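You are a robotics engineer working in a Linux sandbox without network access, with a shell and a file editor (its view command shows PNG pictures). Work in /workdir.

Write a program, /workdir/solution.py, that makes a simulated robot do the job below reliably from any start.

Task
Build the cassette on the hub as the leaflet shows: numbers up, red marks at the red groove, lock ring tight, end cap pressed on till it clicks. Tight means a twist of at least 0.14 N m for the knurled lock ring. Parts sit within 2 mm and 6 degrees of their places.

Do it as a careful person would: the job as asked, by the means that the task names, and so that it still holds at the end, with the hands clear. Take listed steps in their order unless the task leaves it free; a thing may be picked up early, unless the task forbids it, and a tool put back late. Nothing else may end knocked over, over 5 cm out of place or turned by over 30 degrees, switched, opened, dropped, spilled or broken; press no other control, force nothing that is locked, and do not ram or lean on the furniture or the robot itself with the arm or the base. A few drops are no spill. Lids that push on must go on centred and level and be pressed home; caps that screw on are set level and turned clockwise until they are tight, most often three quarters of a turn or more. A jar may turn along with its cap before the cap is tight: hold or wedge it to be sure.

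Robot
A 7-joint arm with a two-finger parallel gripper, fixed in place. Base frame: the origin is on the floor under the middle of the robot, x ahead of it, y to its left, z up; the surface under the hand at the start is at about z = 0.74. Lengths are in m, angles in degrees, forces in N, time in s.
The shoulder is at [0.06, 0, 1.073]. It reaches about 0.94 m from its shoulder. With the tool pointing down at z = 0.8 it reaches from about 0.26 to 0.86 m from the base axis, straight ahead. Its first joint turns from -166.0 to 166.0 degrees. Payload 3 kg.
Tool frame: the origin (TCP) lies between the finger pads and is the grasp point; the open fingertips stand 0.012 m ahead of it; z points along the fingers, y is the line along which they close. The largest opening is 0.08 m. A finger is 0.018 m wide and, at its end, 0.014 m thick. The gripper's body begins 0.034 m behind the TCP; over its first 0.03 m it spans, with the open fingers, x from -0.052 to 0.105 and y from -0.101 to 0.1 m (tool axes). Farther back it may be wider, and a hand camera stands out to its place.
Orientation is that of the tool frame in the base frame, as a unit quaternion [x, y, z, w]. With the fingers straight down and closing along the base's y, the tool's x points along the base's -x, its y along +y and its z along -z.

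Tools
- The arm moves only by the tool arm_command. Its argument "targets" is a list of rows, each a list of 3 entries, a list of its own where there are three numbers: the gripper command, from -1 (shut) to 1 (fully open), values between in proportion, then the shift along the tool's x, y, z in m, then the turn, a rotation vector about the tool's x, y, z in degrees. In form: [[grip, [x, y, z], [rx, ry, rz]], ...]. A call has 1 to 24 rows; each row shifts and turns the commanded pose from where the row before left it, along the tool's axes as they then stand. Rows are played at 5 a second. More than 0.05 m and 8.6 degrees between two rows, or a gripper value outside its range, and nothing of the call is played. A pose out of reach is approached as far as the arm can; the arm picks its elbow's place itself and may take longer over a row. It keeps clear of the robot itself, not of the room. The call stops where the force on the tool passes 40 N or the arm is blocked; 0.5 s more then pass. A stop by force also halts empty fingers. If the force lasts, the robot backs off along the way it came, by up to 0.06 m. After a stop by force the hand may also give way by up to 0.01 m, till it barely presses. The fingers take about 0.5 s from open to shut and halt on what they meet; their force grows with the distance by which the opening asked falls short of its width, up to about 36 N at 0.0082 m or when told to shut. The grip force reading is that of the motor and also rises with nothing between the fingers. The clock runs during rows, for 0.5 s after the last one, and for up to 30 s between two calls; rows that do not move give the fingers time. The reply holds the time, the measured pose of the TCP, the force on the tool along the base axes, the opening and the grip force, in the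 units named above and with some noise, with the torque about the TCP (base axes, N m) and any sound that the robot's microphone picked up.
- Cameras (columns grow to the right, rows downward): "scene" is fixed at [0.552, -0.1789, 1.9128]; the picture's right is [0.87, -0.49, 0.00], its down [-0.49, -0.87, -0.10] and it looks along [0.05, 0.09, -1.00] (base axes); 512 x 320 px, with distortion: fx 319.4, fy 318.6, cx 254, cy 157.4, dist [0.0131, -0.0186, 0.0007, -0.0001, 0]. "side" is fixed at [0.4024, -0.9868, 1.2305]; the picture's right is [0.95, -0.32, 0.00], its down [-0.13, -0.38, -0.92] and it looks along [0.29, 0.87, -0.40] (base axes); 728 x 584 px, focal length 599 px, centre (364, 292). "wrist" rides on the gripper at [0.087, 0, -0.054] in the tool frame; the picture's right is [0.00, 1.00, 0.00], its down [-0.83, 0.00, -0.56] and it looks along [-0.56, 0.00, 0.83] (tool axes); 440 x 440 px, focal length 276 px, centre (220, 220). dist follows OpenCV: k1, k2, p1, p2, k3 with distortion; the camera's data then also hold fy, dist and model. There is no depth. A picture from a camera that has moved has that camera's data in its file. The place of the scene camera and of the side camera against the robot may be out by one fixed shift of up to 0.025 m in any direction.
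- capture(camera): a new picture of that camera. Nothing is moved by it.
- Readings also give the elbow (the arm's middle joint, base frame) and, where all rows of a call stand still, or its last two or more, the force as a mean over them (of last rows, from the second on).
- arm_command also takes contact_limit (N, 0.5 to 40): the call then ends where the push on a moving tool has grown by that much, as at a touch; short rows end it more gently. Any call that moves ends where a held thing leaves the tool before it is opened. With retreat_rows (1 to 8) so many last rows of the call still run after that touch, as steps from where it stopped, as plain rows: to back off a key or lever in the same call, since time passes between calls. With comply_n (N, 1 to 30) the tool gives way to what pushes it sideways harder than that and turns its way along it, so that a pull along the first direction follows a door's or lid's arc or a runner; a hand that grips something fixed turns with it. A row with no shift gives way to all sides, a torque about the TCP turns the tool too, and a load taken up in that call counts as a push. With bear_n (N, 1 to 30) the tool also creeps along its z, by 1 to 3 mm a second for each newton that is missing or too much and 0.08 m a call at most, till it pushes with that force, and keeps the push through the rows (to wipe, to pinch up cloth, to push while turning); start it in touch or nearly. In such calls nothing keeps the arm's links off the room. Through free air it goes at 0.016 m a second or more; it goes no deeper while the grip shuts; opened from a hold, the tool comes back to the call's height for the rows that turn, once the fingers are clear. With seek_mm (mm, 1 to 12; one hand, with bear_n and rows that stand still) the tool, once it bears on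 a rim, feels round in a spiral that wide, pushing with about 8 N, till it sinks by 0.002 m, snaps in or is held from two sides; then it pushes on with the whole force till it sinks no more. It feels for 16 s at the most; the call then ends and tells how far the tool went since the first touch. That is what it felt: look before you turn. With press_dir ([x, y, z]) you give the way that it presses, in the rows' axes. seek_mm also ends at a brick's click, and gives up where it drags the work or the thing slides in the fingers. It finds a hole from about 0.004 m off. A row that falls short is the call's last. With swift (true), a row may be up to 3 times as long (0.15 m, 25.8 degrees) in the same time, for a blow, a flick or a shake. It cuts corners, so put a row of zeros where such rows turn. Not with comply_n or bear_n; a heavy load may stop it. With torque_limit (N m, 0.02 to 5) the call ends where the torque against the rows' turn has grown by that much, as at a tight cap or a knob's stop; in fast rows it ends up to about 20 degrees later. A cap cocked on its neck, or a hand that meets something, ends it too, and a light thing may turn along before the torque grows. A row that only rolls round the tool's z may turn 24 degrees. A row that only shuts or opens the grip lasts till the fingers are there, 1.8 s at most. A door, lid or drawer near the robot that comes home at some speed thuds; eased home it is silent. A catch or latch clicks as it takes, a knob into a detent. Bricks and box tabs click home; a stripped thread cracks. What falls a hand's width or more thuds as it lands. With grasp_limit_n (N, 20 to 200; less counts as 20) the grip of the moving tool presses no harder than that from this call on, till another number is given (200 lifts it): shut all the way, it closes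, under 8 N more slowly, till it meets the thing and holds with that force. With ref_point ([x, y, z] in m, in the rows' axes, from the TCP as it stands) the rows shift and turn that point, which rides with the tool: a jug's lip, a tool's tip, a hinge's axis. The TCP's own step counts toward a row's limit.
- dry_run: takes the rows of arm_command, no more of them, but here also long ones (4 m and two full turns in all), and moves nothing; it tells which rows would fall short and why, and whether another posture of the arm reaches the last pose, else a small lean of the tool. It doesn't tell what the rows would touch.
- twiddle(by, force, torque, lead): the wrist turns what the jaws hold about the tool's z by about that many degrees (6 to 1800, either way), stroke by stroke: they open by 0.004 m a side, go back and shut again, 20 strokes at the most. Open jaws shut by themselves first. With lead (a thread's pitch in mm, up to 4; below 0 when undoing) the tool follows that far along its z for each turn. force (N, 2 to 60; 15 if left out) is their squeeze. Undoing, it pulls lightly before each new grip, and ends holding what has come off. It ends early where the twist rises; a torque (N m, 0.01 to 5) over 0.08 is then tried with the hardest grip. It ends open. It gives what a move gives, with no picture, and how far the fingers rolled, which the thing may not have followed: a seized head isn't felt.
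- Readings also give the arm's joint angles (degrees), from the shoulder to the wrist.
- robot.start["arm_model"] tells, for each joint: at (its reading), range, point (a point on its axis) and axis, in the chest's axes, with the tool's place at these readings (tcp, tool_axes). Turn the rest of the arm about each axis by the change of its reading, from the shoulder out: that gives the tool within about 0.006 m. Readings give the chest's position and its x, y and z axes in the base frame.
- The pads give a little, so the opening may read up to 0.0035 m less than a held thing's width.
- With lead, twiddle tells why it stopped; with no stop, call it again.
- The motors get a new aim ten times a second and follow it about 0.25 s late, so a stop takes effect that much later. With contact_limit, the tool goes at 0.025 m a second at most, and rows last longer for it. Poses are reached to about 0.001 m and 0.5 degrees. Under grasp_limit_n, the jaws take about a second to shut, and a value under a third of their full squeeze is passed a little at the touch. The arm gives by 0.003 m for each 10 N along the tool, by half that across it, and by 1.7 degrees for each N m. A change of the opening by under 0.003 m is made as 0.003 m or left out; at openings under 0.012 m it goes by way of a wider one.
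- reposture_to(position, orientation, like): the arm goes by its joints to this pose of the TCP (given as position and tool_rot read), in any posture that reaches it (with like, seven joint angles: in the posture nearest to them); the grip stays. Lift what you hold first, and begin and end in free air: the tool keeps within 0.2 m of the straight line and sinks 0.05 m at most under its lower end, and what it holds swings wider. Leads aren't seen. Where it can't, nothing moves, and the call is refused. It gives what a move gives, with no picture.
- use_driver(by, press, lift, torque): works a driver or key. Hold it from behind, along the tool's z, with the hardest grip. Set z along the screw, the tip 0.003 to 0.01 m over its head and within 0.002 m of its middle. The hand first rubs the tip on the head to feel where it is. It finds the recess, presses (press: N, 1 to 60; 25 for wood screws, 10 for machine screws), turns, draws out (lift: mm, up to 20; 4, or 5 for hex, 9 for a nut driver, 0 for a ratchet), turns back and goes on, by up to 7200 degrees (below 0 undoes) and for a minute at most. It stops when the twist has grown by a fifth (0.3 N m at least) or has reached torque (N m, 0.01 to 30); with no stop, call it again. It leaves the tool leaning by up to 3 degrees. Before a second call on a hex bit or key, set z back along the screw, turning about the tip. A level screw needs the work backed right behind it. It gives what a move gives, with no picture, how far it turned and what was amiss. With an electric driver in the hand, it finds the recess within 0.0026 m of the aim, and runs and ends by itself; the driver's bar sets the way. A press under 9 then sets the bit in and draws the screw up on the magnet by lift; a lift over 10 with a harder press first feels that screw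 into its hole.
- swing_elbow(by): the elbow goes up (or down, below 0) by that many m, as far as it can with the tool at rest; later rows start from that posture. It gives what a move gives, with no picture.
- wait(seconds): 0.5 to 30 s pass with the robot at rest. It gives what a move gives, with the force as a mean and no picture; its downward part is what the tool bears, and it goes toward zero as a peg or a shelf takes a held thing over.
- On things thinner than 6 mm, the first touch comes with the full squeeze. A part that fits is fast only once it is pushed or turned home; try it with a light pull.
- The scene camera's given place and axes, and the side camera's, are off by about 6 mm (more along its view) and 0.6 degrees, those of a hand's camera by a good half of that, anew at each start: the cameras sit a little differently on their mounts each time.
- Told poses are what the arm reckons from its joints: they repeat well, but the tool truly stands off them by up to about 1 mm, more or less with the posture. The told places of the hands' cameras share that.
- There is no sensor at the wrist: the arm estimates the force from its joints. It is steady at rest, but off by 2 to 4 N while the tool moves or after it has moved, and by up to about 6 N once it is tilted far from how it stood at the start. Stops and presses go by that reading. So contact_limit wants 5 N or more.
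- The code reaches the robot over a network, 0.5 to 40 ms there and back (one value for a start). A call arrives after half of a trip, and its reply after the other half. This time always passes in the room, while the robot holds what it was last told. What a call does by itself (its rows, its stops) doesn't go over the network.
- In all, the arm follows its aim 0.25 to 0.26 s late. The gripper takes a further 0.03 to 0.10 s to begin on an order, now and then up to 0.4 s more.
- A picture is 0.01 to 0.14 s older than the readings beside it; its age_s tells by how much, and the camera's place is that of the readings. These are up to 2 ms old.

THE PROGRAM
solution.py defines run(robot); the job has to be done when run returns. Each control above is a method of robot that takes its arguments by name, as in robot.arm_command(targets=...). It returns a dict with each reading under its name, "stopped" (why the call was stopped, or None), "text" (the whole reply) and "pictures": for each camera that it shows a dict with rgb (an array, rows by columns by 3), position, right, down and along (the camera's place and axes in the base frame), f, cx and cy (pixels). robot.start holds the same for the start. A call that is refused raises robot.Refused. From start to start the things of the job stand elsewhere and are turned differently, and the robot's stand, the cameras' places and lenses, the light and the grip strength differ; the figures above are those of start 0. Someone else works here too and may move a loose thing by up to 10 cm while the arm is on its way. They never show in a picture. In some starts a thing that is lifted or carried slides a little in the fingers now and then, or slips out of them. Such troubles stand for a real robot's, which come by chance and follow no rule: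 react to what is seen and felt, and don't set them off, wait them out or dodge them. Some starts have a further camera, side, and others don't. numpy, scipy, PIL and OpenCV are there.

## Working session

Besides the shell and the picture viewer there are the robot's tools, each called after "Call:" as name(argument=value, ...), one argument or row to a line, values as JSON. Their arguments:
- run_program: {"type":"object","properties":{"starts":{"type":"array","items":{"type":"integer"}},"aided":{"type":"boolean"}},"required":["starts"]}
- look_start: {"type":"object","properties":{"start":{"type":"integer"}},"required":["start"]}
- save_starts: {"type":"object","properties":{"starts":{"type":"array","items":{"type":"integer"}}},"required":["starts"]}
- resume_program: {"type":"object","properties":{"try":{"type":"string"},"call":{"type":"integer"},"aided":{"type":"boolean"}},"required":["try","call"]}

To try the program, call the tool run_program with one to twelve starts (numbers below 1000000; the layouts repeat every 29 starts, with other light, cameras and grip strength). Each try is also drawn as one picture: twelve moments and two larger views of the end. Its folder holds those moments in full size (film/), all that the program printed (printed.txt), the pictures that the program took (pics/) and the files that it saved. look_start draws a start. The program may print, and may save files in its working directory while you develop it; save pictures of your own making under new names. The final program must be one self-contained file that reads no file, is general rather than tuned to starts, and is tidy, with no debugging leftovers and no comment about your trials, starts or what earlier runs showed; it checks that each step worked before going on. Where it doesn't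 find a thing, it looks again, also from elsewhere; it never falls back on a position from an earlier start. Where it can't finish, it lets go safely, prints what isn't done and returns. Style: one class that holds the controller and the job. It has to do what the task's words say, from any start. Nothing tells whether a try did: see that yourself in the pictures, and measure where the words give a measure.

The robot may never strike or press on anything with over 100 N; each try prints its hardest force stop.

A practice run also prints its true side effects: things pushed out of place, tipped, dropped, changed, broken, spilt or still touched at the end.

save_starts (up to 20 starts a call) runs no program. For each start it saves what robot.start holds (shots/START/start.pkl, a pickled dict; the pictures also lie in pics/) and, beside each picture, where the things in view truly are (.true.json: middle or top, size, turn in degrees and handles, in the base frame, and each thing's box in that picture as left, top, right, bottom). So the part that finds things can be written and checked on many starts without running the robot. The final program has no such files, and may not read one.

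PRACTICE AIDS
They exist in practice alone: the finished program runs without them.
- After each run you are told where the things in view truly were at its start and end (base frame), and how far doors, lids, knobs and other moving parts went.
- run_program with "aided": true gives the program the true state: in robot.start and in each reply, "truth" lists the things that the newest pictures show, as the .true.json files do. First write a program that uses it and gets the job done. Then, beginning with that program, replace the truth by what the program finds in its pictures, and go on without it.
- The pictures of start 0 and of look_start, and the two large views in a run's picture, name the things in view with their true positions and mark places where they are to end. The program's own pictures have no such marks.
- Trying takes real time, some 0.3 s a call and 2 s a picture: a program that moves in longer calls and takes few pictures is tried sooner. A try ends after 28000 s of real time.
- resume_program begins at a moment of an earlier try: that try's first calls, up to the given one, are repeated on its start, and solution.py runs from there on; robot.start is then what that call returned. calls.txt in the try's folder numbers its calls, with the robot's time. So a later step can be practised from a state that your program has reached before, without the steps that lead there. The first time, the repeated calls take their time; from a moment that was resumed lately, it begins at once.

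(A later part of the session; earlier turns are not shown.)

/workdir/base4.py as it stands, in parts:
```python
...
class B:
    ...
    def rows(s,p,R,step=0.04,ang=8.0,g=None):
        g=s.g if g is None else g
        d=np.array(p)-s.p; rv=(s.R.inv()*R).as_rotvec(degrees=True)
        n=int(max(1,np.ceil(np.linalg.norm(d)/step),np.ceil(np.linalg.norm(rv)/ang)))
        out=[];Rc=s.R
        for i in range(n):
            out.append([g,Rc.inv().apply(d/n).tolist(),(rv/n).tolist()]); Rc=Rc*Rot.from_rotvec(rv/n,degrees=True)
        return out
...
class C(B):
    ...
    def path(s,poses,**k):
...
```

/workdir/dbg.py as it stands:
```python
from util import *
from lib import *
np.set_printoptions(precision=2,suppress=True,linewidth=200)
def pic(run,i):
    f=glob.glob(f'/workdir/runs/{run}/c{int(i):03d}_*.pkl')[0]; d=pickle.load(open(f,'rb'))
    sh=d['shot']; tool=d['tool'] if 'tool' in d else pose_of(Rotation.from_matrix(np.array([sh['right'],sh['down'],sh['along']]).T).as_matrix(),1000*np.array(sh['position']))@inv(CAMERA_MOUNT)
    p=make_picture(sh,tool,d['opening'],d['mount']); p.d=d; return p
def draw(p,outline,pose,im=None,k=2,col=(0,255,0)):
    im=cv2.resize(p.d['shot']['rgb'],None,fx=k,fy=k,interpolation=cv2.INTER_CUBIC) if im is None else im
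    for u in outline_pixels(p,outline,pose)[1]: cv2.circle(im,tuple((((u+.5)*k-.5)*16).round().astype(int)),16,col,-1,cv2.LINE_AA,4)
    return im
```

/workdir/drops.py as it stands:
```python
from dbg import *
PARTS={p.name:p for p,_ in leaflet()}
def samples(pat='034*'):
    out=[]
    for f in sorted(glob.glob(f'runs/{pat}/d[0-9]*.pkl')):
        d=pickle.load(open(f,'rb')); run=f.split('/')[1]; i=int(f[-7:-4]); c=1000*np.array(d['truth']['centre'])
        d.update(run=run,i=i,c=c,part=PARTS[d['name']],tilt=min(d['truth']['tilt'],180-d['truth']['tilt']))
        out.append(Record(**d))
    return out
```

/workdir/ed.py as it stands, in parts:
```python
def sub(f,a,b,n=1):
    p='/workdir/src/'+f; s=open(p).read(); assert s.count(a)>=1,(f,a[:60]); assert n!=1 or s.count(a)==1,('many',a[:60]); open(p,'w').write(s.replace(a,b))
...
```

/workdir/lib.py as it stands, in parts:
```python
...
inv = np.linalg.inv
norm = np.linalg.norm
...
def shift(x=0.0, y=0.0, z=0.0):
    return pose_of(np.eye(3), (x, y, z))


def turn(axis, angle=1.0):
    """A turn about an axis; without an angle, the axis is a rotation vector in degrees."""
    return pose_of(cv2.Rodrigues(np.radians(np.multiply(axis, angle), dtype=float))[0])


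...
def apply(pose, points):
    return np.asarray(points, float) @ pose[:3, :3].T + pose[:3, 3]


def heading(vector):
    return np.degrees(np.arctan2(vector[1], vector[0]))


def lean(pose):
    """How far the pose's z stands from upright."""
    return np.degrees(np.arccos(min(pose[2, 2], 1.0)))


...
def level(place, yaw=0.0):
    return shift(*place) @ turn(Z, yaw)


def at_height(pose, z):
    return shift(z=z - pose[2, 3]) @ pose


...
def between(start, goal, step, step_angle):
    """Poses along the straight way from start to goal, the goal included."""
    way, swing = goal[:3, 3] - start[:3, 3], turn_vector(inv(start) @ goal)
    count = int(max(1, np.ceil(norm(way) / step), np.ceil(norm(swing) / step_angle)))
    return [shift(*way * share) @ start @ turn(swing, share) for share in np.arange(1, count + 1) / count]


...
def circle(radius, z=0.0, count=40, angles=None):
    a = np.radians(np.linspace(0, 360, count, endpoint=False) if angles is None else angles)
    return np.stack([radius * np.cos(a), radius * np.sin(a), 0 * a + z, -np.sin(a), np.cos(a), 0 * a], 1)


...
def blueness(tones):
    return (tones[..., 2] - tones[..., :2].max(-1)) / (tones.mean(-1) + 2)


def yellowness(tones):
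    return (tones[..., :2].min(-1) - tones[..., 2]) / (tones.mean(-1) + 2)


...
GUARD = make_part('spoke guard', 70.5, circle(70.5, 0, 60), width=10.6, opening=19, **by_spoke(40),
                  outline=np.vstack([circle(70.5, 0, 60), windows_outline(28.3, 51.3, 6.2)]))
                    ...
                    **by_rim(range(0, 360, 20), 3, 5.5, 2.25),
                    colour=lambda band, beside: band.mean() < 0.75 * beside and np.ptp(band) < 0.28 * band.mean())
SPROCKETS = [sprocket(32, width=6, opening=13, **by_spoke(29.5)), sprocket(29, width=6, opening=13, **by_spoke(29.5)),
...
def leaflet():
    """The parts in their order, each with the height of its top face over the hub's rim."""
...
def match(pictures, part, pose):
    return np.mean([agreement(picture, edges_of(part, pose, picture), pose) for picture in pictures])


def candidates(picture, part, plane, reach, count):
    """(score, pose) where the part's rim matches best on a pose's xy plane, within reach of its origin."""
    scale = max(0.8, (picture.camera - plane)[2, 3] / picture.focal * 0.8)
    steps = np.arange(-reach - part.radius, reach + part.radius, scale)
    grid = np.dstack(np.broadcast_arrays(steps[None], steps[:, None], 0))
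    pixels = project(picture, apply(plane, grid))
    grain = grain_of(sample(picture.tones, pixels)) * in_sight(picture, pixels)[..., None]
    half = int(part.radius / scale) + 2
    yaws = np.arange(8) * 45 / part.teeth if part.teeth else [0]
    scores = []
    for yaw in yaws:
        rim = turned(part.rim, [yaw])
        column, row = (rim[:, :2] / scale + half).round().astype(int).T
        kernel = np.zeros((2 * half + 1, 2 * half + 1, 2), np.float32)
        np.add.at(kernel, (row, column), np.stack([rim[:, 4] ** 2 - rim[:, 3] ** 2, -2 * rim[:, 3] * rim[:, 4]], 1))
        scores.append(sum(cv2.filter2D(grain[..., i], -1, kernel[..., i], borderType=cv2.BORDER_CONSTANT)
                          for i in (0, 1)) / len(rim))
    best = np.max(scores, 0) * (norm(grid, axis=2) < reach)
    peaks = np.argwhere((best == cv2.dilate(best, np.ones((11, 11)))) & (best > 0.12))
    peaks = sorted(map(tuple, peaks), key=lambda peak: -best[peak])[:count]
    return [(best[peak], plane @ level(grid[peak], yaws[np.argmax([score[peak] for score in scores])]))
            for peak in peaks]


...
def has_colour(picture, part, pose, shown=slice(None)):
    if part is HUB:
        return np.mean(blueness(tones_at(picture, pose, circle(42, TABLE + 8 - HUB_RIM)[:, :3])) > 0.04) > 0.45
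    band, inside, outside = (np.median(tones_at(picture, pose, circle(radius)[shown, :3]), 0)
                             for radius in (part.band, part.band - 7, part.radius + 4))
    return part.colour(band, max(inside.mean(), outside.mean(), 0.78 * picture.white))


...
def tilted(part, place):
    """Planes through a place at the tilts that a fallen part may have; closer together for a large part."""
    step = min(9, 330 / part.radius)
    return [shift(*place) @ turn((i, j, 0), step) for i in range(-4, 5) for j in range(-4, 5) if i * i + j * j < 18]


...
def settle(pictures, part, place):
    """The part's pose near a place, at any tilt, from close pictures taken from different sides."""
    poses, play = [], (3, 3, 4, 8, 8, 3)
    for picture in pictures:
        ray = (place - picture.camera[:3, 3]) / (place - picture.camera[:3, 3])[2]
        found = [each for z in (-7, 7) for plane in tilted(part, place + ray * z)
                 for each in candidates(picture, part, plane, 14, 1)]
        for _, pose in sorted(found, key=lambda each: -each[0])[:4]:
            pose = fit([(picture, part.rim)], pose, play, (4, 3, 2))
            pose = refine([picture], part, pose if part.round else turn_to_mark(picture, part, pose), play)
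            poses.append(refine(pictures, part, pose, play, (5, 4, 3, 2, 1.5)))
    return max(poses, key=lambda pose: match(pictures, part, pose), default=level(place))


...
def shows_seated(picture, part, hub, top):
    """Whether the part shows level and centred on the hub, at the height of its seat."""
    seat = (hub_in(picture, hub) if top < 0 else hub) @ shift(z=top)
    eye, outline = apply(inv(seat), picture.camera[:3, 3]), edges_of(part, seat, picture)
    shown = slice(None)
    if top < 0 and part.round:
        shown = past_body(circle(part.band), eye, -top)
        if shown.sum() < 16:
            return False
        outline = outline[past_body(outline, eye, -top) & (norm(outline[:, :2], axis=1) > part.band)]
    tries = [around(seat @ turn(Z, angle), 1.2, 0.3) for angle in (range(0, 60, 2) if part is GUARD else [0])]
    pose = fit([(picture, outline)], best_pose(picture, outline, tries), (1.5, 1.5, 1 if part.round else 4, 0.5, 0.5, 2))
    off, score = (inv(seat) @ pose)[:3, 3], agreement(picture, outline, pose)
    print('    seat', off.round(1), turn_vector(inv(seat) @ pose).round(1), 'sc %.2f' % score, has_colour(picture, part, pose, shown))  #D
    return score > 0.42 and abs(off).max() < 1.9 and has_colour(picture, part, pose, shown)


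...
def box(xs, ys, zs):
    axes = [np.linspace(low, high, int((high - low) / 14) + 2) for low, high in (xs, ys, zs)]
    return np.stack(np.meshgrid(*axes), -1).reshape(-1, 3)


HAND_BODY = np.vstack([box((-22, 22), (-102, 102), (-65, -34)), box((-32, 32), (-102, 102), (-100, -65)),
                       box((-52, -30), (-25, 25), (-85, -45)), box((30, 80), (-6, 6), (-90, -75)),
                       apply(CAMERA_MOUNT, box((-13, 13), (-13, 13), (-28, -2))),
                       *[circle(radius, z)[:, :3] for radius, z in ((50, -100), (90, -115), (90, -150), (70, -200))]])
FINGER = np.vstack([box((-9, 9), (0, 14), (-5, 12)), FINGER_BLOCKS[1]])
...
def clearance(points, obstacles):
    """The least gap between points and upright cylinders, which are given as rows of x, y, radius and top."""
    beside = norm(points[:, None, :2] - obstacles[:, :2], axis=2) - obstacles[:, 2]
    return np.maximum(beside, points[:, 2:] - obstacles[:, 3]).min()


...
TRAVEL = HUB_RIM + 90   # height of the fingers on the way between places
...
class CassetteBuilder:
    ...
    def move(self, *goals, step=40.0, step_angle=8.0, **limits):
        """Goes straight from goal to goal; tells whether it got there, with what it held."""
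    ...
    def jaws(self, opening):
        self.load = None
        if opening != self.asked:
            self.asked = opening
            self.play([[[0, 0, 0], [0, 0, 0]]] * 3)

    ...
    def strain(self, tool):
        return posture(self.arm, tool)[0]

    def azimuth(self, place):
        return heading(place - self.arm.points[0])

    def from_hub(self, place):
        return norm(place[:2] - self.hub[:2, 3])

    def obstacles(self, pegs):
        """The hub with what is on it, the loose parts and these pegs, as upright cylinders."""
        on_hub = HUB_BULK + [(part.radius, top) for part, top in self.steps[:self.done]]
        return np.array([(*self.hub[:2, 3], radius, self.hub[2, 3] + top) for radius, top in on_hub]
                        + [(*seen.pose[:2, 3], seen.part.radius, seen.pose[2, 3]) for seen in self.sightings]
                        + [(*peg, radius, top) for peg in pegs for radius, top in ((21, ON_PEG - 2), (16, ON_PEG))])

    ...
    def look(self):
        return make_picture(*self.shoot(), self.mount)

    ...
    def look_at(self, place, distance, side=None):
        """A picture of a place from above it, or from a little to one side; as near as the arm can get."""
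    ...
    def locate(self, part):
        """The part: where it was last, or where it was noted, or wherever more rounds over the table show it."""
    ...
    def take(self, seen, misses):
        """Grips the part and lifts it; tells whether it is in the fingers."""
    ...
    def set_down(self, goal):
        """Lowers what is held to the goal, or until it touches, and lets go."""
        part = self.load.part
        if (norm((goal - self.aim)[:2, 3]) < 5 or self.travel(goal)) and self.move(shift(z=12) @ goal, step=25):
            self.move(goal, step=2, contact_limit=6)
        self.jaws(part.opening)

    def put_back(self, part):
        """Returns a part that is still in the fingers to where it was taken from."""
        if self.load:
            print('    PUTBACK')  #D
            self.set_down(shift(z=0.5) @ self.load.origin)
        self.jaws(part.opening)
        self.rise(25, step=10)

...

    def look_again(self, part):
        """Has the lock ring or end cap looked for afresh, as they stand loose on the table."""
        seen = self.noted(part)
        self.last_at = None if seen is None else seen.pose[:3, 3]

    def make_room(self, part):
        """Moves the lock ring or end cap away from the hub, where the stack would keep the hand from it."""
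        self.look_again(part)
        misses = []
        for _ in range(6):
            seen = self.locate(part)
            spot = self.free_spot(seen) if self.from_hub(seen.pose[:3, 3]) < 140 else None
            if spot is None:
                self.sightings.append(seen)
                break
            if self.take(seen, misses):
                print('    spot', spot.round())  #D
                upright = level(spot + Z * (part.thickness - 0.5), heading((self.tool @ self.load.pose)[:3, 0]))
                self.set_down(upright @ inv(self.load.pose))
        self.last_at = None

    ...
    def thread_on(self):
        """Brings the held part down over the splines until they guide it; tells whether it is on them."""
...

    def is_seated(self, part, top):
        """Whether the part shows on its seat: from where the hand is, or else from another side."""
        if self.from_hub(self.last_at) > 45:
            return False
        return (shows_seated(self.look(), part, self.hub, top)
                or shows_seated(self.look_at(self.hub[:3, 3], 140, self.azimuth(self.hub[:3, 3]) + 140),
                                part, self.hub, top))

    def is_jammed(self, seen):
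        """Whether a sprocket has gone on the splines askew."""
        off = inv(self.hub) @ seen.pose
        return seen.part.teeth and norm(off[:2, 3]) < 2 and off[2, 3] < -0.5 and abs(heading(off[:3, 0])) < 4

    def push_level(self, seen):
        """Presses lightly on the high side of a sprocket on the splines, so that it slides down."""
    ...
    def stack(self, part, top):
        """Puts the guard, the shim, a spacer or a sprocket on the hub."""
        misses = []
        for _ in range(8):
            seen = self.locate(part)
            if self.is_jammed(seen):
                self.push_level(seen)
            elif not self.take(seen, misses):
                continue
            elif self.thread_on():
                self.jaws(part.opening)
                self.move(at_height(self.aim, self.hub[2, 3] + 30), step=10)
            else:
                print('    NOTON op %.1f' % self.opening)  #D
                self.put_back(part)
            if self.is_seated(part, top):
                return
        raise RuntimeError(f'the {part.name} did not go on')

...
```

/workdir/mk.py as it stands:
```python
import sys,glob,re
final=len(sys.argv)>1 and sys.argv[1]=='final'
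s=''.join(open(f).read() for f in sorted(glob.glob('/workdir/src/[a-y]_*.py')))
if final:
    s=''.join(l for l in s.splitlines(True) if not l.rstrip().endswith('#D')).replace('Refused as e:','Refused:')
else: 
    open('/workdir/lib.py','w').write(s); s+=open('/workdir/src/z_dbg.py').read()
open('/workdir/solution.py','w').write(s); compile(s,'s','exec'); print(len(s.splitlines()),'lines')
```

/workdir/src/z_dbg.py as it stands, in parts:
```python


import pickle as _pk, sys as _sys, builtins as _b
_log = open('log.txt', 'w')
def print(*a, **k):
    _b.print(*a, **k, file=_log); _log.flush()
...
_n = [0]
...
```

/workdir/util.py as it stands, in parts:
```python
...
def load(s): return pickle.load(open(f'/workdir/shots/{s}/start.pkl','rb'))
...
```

View /workdir/tmp/v.png

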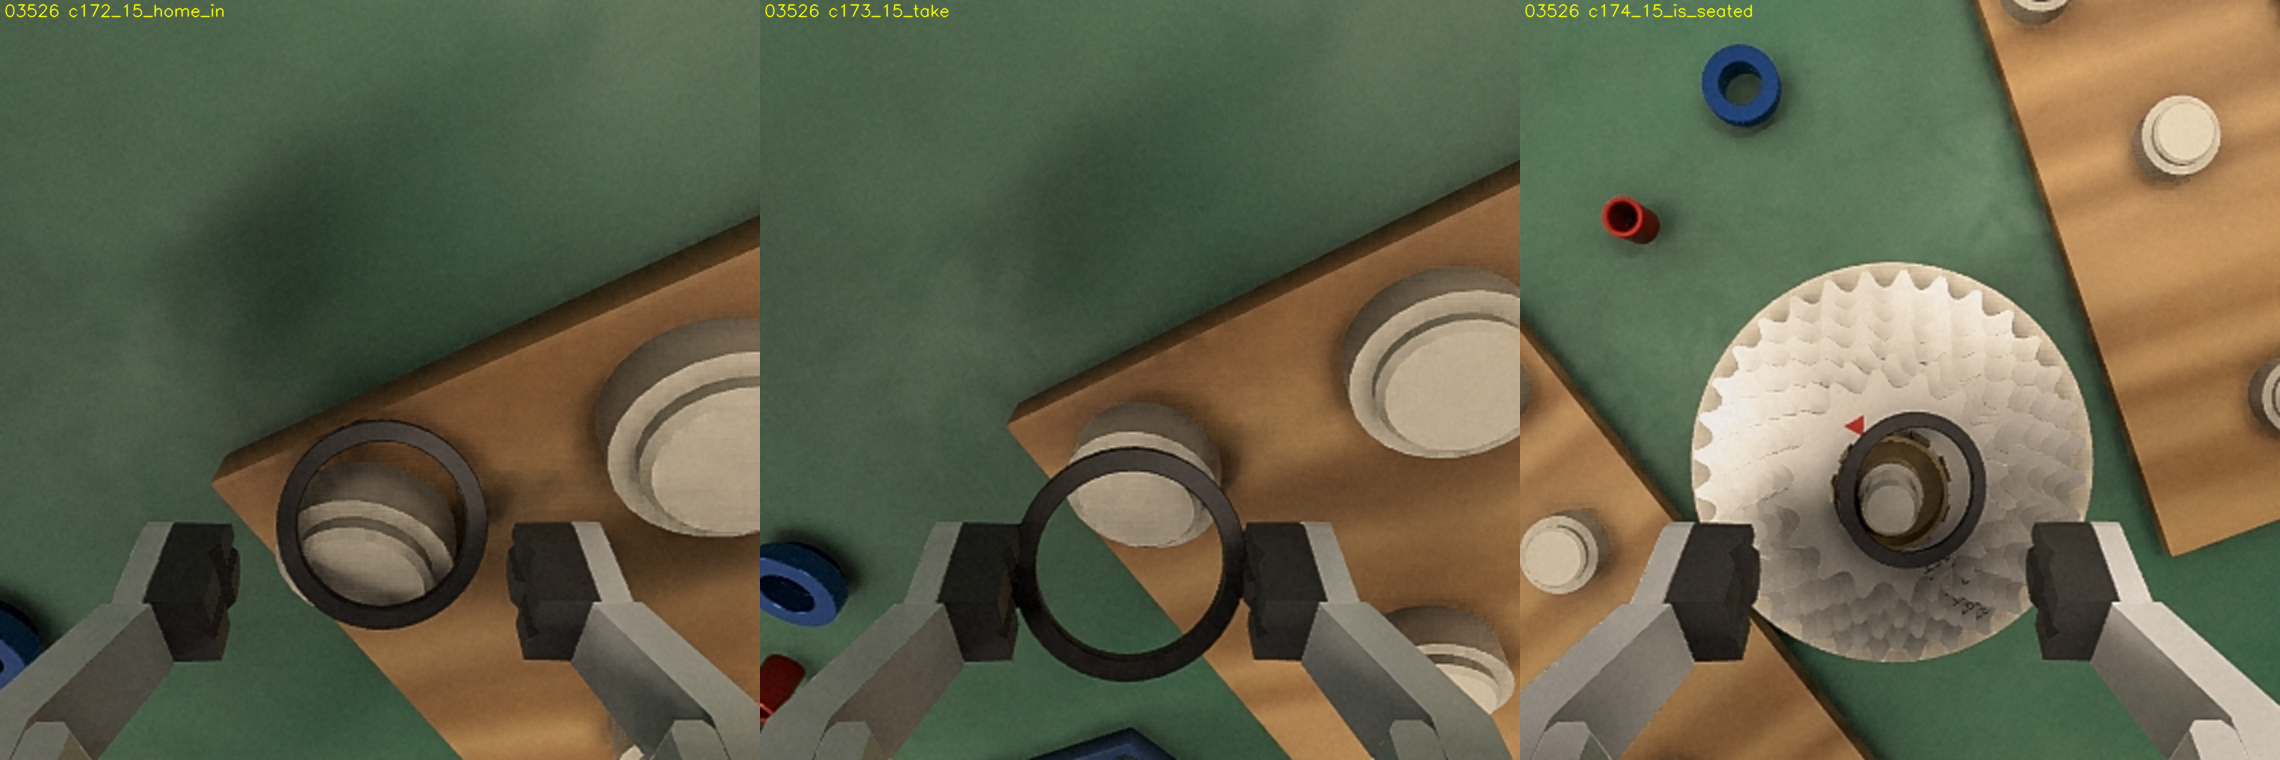

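```bash
cd /workdir; cat > t.py <<'E'
from drops import *
import lib,io,contextlib,re
steps=leaflet(); rows={}
for f in sorted(glob.glob('runs/03[35]*/c*_is_seated.pkl')+glob.glob('runs/033*/c*_seated.pkl')+glob.glob('runs/033*/c*_stack.pkl')):
    run=f.split('/')[1]; n=f.split('/')[2]; i=int(n[1:4]); k=int(n[5:7])
    if k>=len(steps): continue
    p=pic(run,i); part,top=steps[k]
    o=io.StringIO()
    with contextlib.redirect_stdout(o): r=shows_seated(p,part,p.d['hub'],top)
    m=re.findall(r'-?\d+\.\d*',o.getvalue())
    if not m: print(run,i,k,'hidden'); continue
    v=list(map(float,m)); rows.setdefault(part.name if part.round else 'guard' if k==0 else 'spr',[]).append((round(v[6],2),round(float(np.hypot(v[0],v[1])),1),v[2],k,run[:3]+run[9:],i,int(r)))
for k,v in rows.items():
    v.sort(); print(k,len(v)); print(' '.join('%.2f/%.1f/%.1f(%d %s c%d %d)'%x for x in v if x[0]<0.72 or x[1]>1.1))
E
ls runs/033_start12 | sed 's/c[0-9]*_[0-9]*_//' | sort | uniq -c | sort -rn | head -8; python3 t.py
```

```text
     54 sight.pkl
     47 home_in.pkl
     22 take.pkl
     20 is_seated.pkl
     10 tour.pkl
      8 overview.pkl
      4 hub_view.pkl
      2 get_bearings.pkl
guard 20

gold shim 20

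spr 144
-0.01/1.0/-0.0(17 03526 c259 0) -0.00/1.4/0.5(16 03526 c240 0) 0.01/0.6/0.6(17 03526 c258 0) 0.01/1.0/-0.2(16 03526 c200 0) 0.03/1.2/-0.2(16 03526 c220 0) 0.11/0.1/-0.3(8 03527 c95 0) 0.11/0.3/-4.9(6 03525 c104 0) 0.16/1.1/-2.1(6 03525 c114 0) 0.17/0.8/-1.2(4 03525 c80 0) 0.17/2.1/1.7(6 03525 c113 0) 0.18/0.4/-4.0(4 03525 c81 0) 0.19/1.0/-1.1(8 03527 c96 0) 0.19/1.8/-0.1(6 03525 c103 0) 0.27/0.5/-2.8(4 03528 c49 0) 0.29/0.4/-3.9(4 03528 c48 0) 0.39/1.3/4.6(16 03526 c201 0) 0.41/0.4/-0.4(16 03527 c178 0) 0.44/1.2/5.2(16 03526 c181 0) 0.46/0.2/0.5(10 03524 c149 1) 0.46/0.6/-0.2(14 03524 c191 1) 0.47/0.1/0.4(10 03526 c131 1) 0.47/0.2/0.6(8 03524 c127 1) 0.48/0.2/-1.1(4 03525 c90 1) 0.49/0.2/-0.3(4 03316 c49 1) 0.49/0.2/-0.3(4 03316 c49 1) 0.50/0.3/0.2(10 03527 c127 1) 0.51/0.1/0.5(10 03318 c96 1) 0.51/0.1/0.5(10 03318 c96 1) 0.51/0.2/-0.5(4 03526 c66 1) 0.51/0.2/4.5(16 03526 c180 0) 0.51/0.6/-1.0(14 03526 c164 1) 0.52/0.1/-0.4(4 03318 c49 1) 0.52/0.1/-0.4(4 03318 c49 1) 0.52/0.5/-0.7(14 03527 c157 1) 0.52/1.9/8.5(16 03526 c221 0) 0.53/0.2/0.2(6 03524 c113 1) 0.53/0.2/0.2(8 03316 c77 1) 0.53/0.2/0.2(8 03316 c77 1) 0.53/0.2/0.3(8 03318 c82 1) 0.53/0.2/0.3(8 03318 c82 1) 0.54/0.0/-1.6(6 03525 c123 1) 0.54/0.0/-0.1(4 03524 c99 1) 0.54/0.1/0.0(8 03527 c105 1) 0.54/0.1/0.2(10 03316 c91 1) 0.54/0.1/0.2(10 03316 c91 1) 0.55/0.1/0.2(10 03317 c95 1) 0.55/0.1/0.2(10 03317 c95 1) 0.56/0.0/-0.1(8 03526 c115 1) 0.56/0.1/-0.2(6 03316 c63 1) 0.56/0.1/-0.2(6 03316 c63 1) 0.57/0.2/0.0(6 03318 c68 1) 0.57/0.2/0.0(6 03318 c68 1) 0.57/0.5/-0.8(14 03316 c119 1) 0.57/0.5/-0.8(14 03316 c119 1) 0.58/0.0/-0.2(6 03526 c86 1) 0.58/0.2/-0.6(14 03311 c122 1) 0.58/0.2/-0.6(14 03311 c122 1) 0.58/0.2/-0.4(4 03527 c56 1) 0.58/0.2/-0.3(6 03527 c82 1) 0.58/0.3/-0.3(2 03524 c87 1) 0.59/0.1/-0.7(2 03527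 c39 1) 0.59/0.1/0.5(12 03524 c173 1) 0.59/0.3/-0.5(14 03318 c124 1) 0.59/0.3/-0.5(14 03318 c124 1) 0.59/0.3/0.2(10 03312 c91 1) 0.59/0.3/0.2(10 03312 c91 1) 0.60/0.1/0.5(12 03311 c108 1) 0.60/0.1/0.5(12 03311 c108 1) 0.60/0.4/-0.6(2 03318 c35 1) 0.60/0.4/-0.6(2 03318 c35 1) 0.60/0.4/0.1(4 03311 c52 1) 0.60/0.4/0.1(4 03311 c52 1) 0.60/0.7/-1.6(16 03526 c254 1) 0.61/0.0/-0.8(4 03317 c53 1) 0.61/0.0/-0.8(4 03317 c53 1) 0.61/0.1/-0.6(2 03316 c35 1) 0.61/0.1/-0.6(2 03316 c35 1) 0.61/0.2/-0.0(12 03526 c145 1) 0.61/0.3/-0.1(8 03317 c81 1) 0.61/0.3/-0.1(8 03317 c81 1) 0.62/0.1/0.4(8 03311 c80 1) 0.62/0.1/0.4(8 03311 c80 1) 0.62/0.2/-0.6(2 03312 c35 1) 0.62/0.2/-0.6(2 03312 c35 1) 0.63/0.1/-0.8(2 03317 c39 1) 0.63/0.1/-0.8(2 03317 c39 1) 0.63/0.1/-0.1(6 03311 c66 1) 0.63/0.1/-0.1(6 03311 c66 1) 0.63/0.2/0.0(17 03311 c145 1) 0.63/0.2/0.0(17 03311 c145 1) 0.63/0.2/0.2(12 03527 c141 1) 0.63/0.3/-0.5(14 03317 c123 1) 0.63/0.3/-0.5(14 03317 c123 1) 0.63/2.4/8.1(16 03526 c241 0) 0.64/0.1/0.0(10 03311 c94 1) 0.64/0.1/0.0(10 03311 c94 1) 0.64/0.1/0.1(12 03318 c110 1) 0.64/0.1/0.1(12 03318 c110 1) 0.64/0.4/-0.7(16 03318 c138 1) 0.64/0.4/-0.7(16 03318 c138 1) 0.65/0.0/-1.4(2 03528 c35 1) 0.65/0.1/-0.2(4 03312 c49 1) 0.65/0.1/-0.2(4 03312 c49 1) 0.65/0.2/0.4(8 03312 c77 1) 0.65/0.2/0.4(8 03312 c77 1) 0.65/0.3/-0.5(6 03317 c67 1) 0.65/0.3/-0.5(6 03317 c67 1) 0.65/0.3/-0.3(14 03312 c119 1) 0.65/0.3/-0.3(14 03312 c119 1) 0.65/0.4/-0.1(2 03515 c40 1) 0.65/0.5/-0.8(16 03317 c137 1) 0.65/0.5/-0.8(16 03317 c137 1) 0.65/0.5/-0.7(17 03316 c140 1) 0.65/0.5/-0.7(17 03316 c140 1) 0.65/0.6/-1.1(16 03316 c133 1) 0.65/0.6/-1.1(16 03316 c133 1) 0.65/0.6/-0.8(16 03527 c179 1) 0.66/0.1/-0.9(2 03526 c41 1) 0.66/0.2/0.2(12 03316 c105 1) 0.66/0.2/0.2(12 03316 c105 1) 0.66/0.5/-0.9(17 03318 c145 1) 0.66/0.5/-0.9(17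 03318 c145 1) 0.67/0.1/-0.1(6 03312 c63 1) 0.67/0.1/-0.1(6 03312 c63 1) 0.67/0.4/-0.1(12 03317 c109 1) 0.67/0.4/-0.1(12 03317 c109 1) 0.67/0.5/-0.4(16 03311 c138 1) 0.67/0.5/-0.4(16 03311 c138 1) 0.67/0.6/-0.9(17 03527 c186 1) 0.68/0.1/-0.7(2 03311 c35 1) 0.68/0.1/-0.7(2 03311 c35 1) 0.68/0.2/-1.1(2 03313 c34 1) 0.68/0.2/-1.1(2 03313 c34 1) 0.68/0.3/-0.5(2 03314 c35 1) 0.68/0.3/-0.5(2 03314 c35 1) 0.68/0.4/-1.8(2 03525 c56 1) 0.69/0.2/0.2(12 03312 c105 1) 0.69/0.2/0.2(12 03312 c105 1) 0.69/0.4/-1.0(17 03317 c144 1) 0.69/0.4/-1.0(17 03317 c144 1) 0.70/0.4/-0.2(17 03312 c140 1) 0.70/0.4/-0.2(17 03312 c140 1) 0.71/0.4/-0.3(16 03312 c133 1) 0.71/0.4/-0.3(16 03312 c133 1)
spacer 96
0.50/0.4/-0.2(7 03526 c92 0) 0.50/0.5/0.9(11 03318 c103 1) 0.50/0.5/0.9(11 03318 c103 1) 0.51/0.4/-0.2(7 03526 c93 0) 0.51/1.9/0.2(15 03526 c174 1) 0.59/0.1/1.2(11 03524 c167 1) 0.61/0.1/1.0(11 03316 c98 1) 0.61/0.1/1.0(11 03316 c98 1) 0.61/0.3/1.0(11 03527 c134 1) 0.64/0.3/0.7(11 03312 c98 1) 0.64/0.3/0.7(11 03312 c98 1) 0.64/0.3/1.0(11 03317 c102 1) 0.64/0.3/1.0(11 03317 c102 1) 0.64/0.5/1.4(13 03526 c158 1) 0.64/0.6/1.1(9 03316 c84 1) 0.64/0.6/1.1(9 03316 c84 1) 0.65/0.4/1.0(11 03526 c138 1) 0.65/0.6/0.7(13 03318 c117 1) 0.65/0.6/0.7(13 03318 c117 1) 0.66/0.4/0.7(9 03317 c88 1) 0.66/0.4/0.7(9 03317 c88 1) 0.67/0.2/1.0(13 03317 c116 1) 0.67/0.2/1.0(13 03317 c116 1) 0.68/0.5/1.5(13 03524 c180 1) 0.73/1.3/0.3(7 03525 c130 1)
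lock ring 11

end cap 10
0.57/2.3/0.4(19 03316 c152 1) 0.57/2.3/0.4(19 03316 c152 1)
```

```bash
cd /workdir; cat ed.py; cat > t.py <<'E'
from ed import *
sub('e_find','''def candidates(picture, part, plane, reach, count):
    """(score, pose) where the part's rim matches best on a pose's xy plane, within reach of its origin."""
    scale = max(0.8, (picture.camera - plane)[2, 3] / picture.focal * 0.8)''','''def candidates(picture, part, plane, reach, count, finest=0.8):
    """(score, pose) where the part's rim matches best on a pose's xy plane, within reach of its origin."""
    scale = max(0.8, finest, (picture.camera - plane)[2, 3] / picture.focal * 0.8)''')
sub('e_find','''    step = min(9, 330 / part.radius)
    return [shift(*place) @ turn((i, j, 0), step) for i in range(-4, 5) for j in range(-4, 5) if i * i + j * j < 18]''','''    step = min(9, 430 / part.radius)
    return [shift(*place) @ turn((i, j, 0), step) for i in range(-6, 7) for j in range(-6, 7)
            if np.hypot(i, j) * step < 41]''')
sub('e_find','''candidates(picture, part, plane, 14, 1)]''','''candidates(picture, part, plane, 14, 1, part.radius / 42)]''')
E
python3 t.py; python3 mk.py; cat > t1.py <<'E'
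from drops import *
import time
S=samples(); print(len(S))
for s in S:
    if not s.part.teeth and s.part is not GUARD: continue
    try: P=[pic(s.run,s.i+k) for k in (1,2)]
    except Exception as e: continue
    t=time.time(); p=settle(P,s.part,s.c+[2,-2,4]); print(s.run[9:],s.i,s.name[:4],(p[:3,3]-s.c).round(1),'%.0f/%.0f sc %.2f t %.0f'%(lean(p),s.tilt,match(P,s.part,p),time.time()-t))
P=[pic('035_start28',i) for i in (50,51)]; part=PARTS['29T sprocket']
for z in (891,876):
    t=time.time(); p=settle(P,part,np.array([650,-50,z+0.])); print(z,p[:3,3],lean(p),match(P,part,p),time.time()-t)
E
timeout 570 python3 t1.py
```

```text
def sub(f,a,b,n=1):
    p='/workdir/src/'+f; s=open(p).read(); assert s.count(a)>=1,(f,a[:60]); assert n!=1 or s.count(a)==1,('many',a[:60]); open(p,'w').write(s.replace(a,b))
def between(f,a,b,new):
    p='/workdir/src/'+f; s=open(p).read(); i=s.index(a); j=s.index(b,i+1) if b else len(s); open(p,'w').write(s[:i]+new+s[j:])
1298 lines
67
15 17 29T  [-0.3 -0.8  1. ] 14/14 sc 0.74 t 13
15 29 26T  [-0.  -0.1  0.9] 0/0 sc 0.75 t 11
15 39 23T  [ 0.3 -0.4  1. ] 13/14 sc 0.85 t 10
15 45 16T  [ 0.8 -1.2  0.7] 0/0 sc 0.87 t 6
15 51 32T  [-0.1  0.2  0.9] 0/0 sc 0.86 t 15
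15 61 spok [-0.1  0.2  1.2] 0/0 sc 0.96 t 4
15 79 18T  [0.1 0.3 0.7] 15/15 sc 0.84 t 9
15 91 20T  [-0.9 -0.3  1. ] 10/10 sc 0.83 t 9
19 16 26T  [-0.  -0.3  0.7] 2/2 sc 0.86 t 12
19 28 32T  [-0.2 -0.4  0.2] 0/0 sc 0.91 t 15
19 50 18T  [ 0.9 -0.7  0.6] 0/0 sc 0.93 t 7
19 56 23T  [ 0.4 -0.2  0.6] 0/0 sc 0.93 t 11
19 62 spok [ 0.9 -0.6  0.9] 0/0 sc 0.97 t 4
19 68 29T  [ 0.6 -0.7  0.6] 0/0 sc 0.93 t 14
19 74 20T  [-0.  -0.8  0.6] 0/0 sc 0.94 t 8
19 86 16T  [ 1.  -1.1  0.9] 0/0 sc 0.88 t 8
20 12 23T  [0.3 0.1 0.6] 13/13 sc 0.86 t 12
20 24 29T  [0.4 0.  0.6] 0/0 sc 0.94 t 16
20 30 26T  [ 0.4 -0.7  0.8] 0/0 sc 0.69 t 15
20 50 20T  [ 0.5 -0.9  0.7] 2/2 sc 0.86 t 8
20 66 18T  [-0.1  0.2  0.6] 8/8 sc 0.94 t 10
20 76 spok [ 0.3 -0.1  1.1] 3/3 sc 0.91 t 4
20 82 16T  [ 0.4 -1.3  0.3] 0/0 sc 0.92 t 7
21 16 spok [-0.2  0.1  0.6] 0/0 sc 0.97 t 4
21 30 23T  [-0.6  0.3  0.3] 0/0 sc 0.94 t 12
21 52 32T  [-0.1 -0.1  0.4] 0/0 sc 0.85 t 21
21 58 16T  [ 0.6 -0.7  0.3] 0/0 sc 0.92 t 7
21 64 20T  [0.1 0.5 0.3] 0/0 sc 0.92 t 7
21 76 29T  [-0.5 -0.6  0.5] 0/0 sc 0.92 t 14
21 82 18T  [0.1 0.1 0.1] 20/19 sc 0.94 t 7
22 18 20T  [0.6 0.8 0.6] 0/0 sc 0.84 t 8
22 24 spok [-0.5  0.7  1. ] 0/0 sc 0.97 t 4
22 34 18T  [-0.9  0.3  0.8] 0/0 sc 0.93 t 8
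22 40 29T  [-0.9  0.1  0.5] 0/0 sc 0.88 t 14
22 46 26T  [-0.2  0.7  0.3] 0/0 sc 0.67 t 11
22 64 16T  [ 0.3 -0.1  1.2] 19/20 sc 0.88 t 7
22 70 23T  [-0.6  0.7  0.8] 0/0 sc 0.92 t 13
22 94 32T  [-0.7  0.9  1.3] 10/10 sc 0.87 t 20
23 28 16T  [-0.2 -1.4  1.2] 1/0 sc 0.91 t 8
23 41 26T  [-0.2 -1.   0.8] 7/7 sc 0.82 t 12
23 47 29T  [ 0.1 -1.   0.9] 7/7 sc 0.92 t 16
23 63 23T  [-0.2 -1.4  1.2] 0/0 sc 0.90 t 13
23 69 18T  [ 0.1 -1.4  0.9] 0/0 sc 0.89 t 8
23 76 spok [-0.6 -1.5  2.1] 0/0 sc 0.95 t 4
891 [642.62 -50.17 894.32] 22.989473521626554 0.2310104402521571 14.123201608657837
876 [642.6  -49.42 866.  ] 12.135993885872058 0.21362728934940733 15.984755277633667Traceback (most recent call last):
  File "/workdir/t.py", line 2, in <module>
    sub('e_find','''def candidates(picture, part, plane, reach, count):
    ~~~^^^^^^^^^^^^^^^^^^^^^^^^^^^^^^^^^^^^^^^^^^^^^^^^^^^^^^^^^^^^^^^^
        """(score, pose) where the part's rim matches best on a pose's xy plane, within reach of its origin."""
        ^^^^^^^^^^^^^^^^^^^^^^^^^^^^^^^^^^^^^^^^^^^^^^^^^^^^^^^^^^^^^^^^^^^^^^^^^^^^^^^^^^^^^^^^^^^^^^^^^^^^^^^
        scale = max(0.8, (picture.camera - plane)[2, 3] / picture.focal * 0.8)''','''def candidates(picture, part, plane, reach, count, finest=0.8):
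        ^^^^^^^^^^^^^^^^^^^^^^^^^^^^^^^^^^^^^^^^^^^^^^^^^^^^^^^^^^^^^^^^^^^^^^^^^^^^^^^^^^^^^^^^^^^^^^^^^^^^^^^^^^^^^^^^^^^^^^^^^^^^^^^^^^^^^^^^^^^^
        """(score, pose) where the part's rim matches best on a pose's xy plane, within reach of its origin."""
        ^^^^^^^^^^^^^^^^^^^^^^^^^^^^^^^^^^^^^^^^^^^^^^^^^^^^^^^^^^^^^^^^^^^^^^^^^^^^^^^^^^^^^^^^^^^^^^^^^^^^^^^
        scale = max(0.8, finest, (picture.camera - plane)[2, 3] / picture.focal * 0.8)''')
        ^^^^^^^^^^^^^^^^^^^^^^^^^^^^^^^^^^^^^^^^^^^^^^^^^^^^^^^^^^^^^^^^^^^^^^^^^^^^^^^^^^
  File "/workdir/ed.py", line 2, in sub
    p='/workdir/src/'+f; s=open(p).read(); assert s.count(a)>=1,(f,a[:60]); assert n!=1 or s.count(a)==1,('many',a[:60]); open(p,'w').write(s.replace(a,b))
                           ~~~~^^^
FileNotFoundError: [Errno 2] No such file or directory: '/workdir/src/e_find'
```

```bash
cd /workdir; sed -i "s#p='/workdir/src/'+f;#p='/workdir/src/'+f.removesuffix('.py')+'.py';#" ed.py; python3 t.py; python3 mk.py; cat > t1.py <<'E'
from drops import *
import time
S=samples(); T=[]
for s in S:
    P=[pic(s.run,s.i+k) for k in (1,2)]
    t=time.time(); p=settle(P,s.part,s.c+[2,-2,4]); T.append(time.time()-t)
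    if s.part.thickness<5 and (norm(p[:3,3]-s.c-[0,0,.8])>2 or abs(lean(p)-s.tilt)>2.5): print(s.run[9:],s.i,s.name[:4],(p[:3,3]-s.c).round(1),'%.0f/%.0f sc %.2f t %.0f'%(lean(p),s.tilt,match(P,s.part,p),time.time()-t))
print(np.mean(T),max(T))
P=[pic('035_start28',i) for i in (50,51)]; part=PARTS['29T sprocket']
for z in (891,876):
    t=time.time(); p=settle(P,part,np.array([650,-50,z+0.])); print(z,p[:3,3],lean(p),match(P,part,p),time.time()-t)
E
OMP_NUM_THREADS=1 timeout 570 python3 t1.py
```

```text
1299 lines
20 36 spac [-0.2 -2.   1.1] 31/30 sc 0.52 t 1
21 88 spac [ 6.2 11.3  1.2] 4/0 sc 0.35 t 1
23 34 spac [-1.7  0.3  2.1] 2/0 sc 0.86 t 1
23 76 spok [-0.6 -1.5  2.1] 0/0 sc 0.95 t 3
5.848370687285466 14.874597311019897
891 [645.17 -50.1  887.91] 31.30985931518012 0.6881703196616502 12.335296392440796
876 [645.16 -50.1  887.9 ] 31.298319248550776 0.6881172675315098 10.220105409622192
```

```bash
cd /workdir; cat > t.py <<'E'
from ed import *
sub('d_parts','''colour=lambda band, beside: band.mean() < 0.75 * beside and np.ptp(band) < 0.28 * band.mean())''',
'''colour=lambda band, beside: (band.mean() < 0.75 * beside and np.ptp(band) < 0.36 * band.mean()
                                                 and yellowness(band) < 0.14 and blueness(band) < 0.1))''')
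sub('f_arm','''                       *[circle(radius, z)[:, :3] for radius, z in ((50, -100), (90, -115), (90, -150), (70, -200))]])''',
'''                       box((-32, 32), (-92, 92), (-135, -100)),
                       *[circle(radius, z)[:, :3] for radius, z in ((48, -100), (48, -125), (55, -150), (75, -185))]])''')
sub('e_find','''    return score > 0.42 and abs(off).max() < 1.9 and has_colour(picture, part, pose, shown)''',
'''    centred = norm(off[:2]) < (1.6 if top < 1 else 2.6) and abs(off[2]) < 2.2
    return score > (0.42 if part.round else 0.36) and centred and has_colour(picture, part, pose, shown)''')
between('g_job','    def is_seated(','    def is_jammed','''    def is_seated(self, part, top, guided=True):
        """Whether the part shows on its seat; one that was not guided there has to show so from two sides."""
        if self.from_hub(self.last_at) > 45:
            return False
        if guided and shows_seated(self.look(), part, self.hub, top):
            return True
        pictures = [self.look_at(self.hub[:3, 3], 140, self.azimuth(self.hub[:3, 3]) + side) for side in (110, 180, 250)]
        return sum(shows_seated(picture, part, self.hub, top) for picture in pictures) >= (1 if guided else 2)

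''')
between('g_job','''            seen = self.locate(part)
            if self.is_jammed''','''        raise RuntimeError(f'the {part.name} did not go on')''','''            seen, guided = self.locate(part), False
            if self.is_jammed(seen):
                self.push_level(seen)
            elif not self.take(seen, misses):
                continue
            elif guided := self.thread_on():
                self.jaws(part.opening)
                self.move(at_height(self.aim, self.hub[2, 3] + 30), step=10)
            else:
                print('    NOTON op %.1f' % self.opening)  #D
                self.put_back(part)
            if self.is_seated(part, top, guided):
                return
''')
sub('g_job','''                upright = level(spot + Z * (part.thickness - 0.5), heading((self.tool @ self.load.pose)[:3, 0]))
                self.set_down(upright @ inv(self.load.pose))
''','''                self.set_aside(spot)
''')
sub('g_job','''    def look_again(self''','''    def set_aside(self, spot):
        """Stands what is held level on a spot of the table, turned as suits the hand and the arm."""
        def cost(tool):
            room = clearance(apply(tool, HAND_BODY), self.obstacles(self.pegs))
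            return self.strain(tool) + self.strain(at_height(tool, TRAVEL)) + max(0, 15 - room)

        place = spot + Z * (self.load.part.thickness - 0.5)
        self.set_down(min((level(place, yaw) @ inv(self.load.pose) for yaw in range(0, 360, 20)), key=cost))

    def look_again(self''')
E
python3 t.py; python3 mk.py; python3 - <<'E'
import sys; sys.path.insert(0,'/workdir')
from lib import *
print([ (p.name,round(t,1)) for p,t in leaflet()][-5:])
E
```

```text
1311 lines
[('spacer', -7.4), ('14T sprocket', -5.6), ('12T sprocket', -1.5), ('lock ring', 9.3), ('end cap', 23.2)]
```

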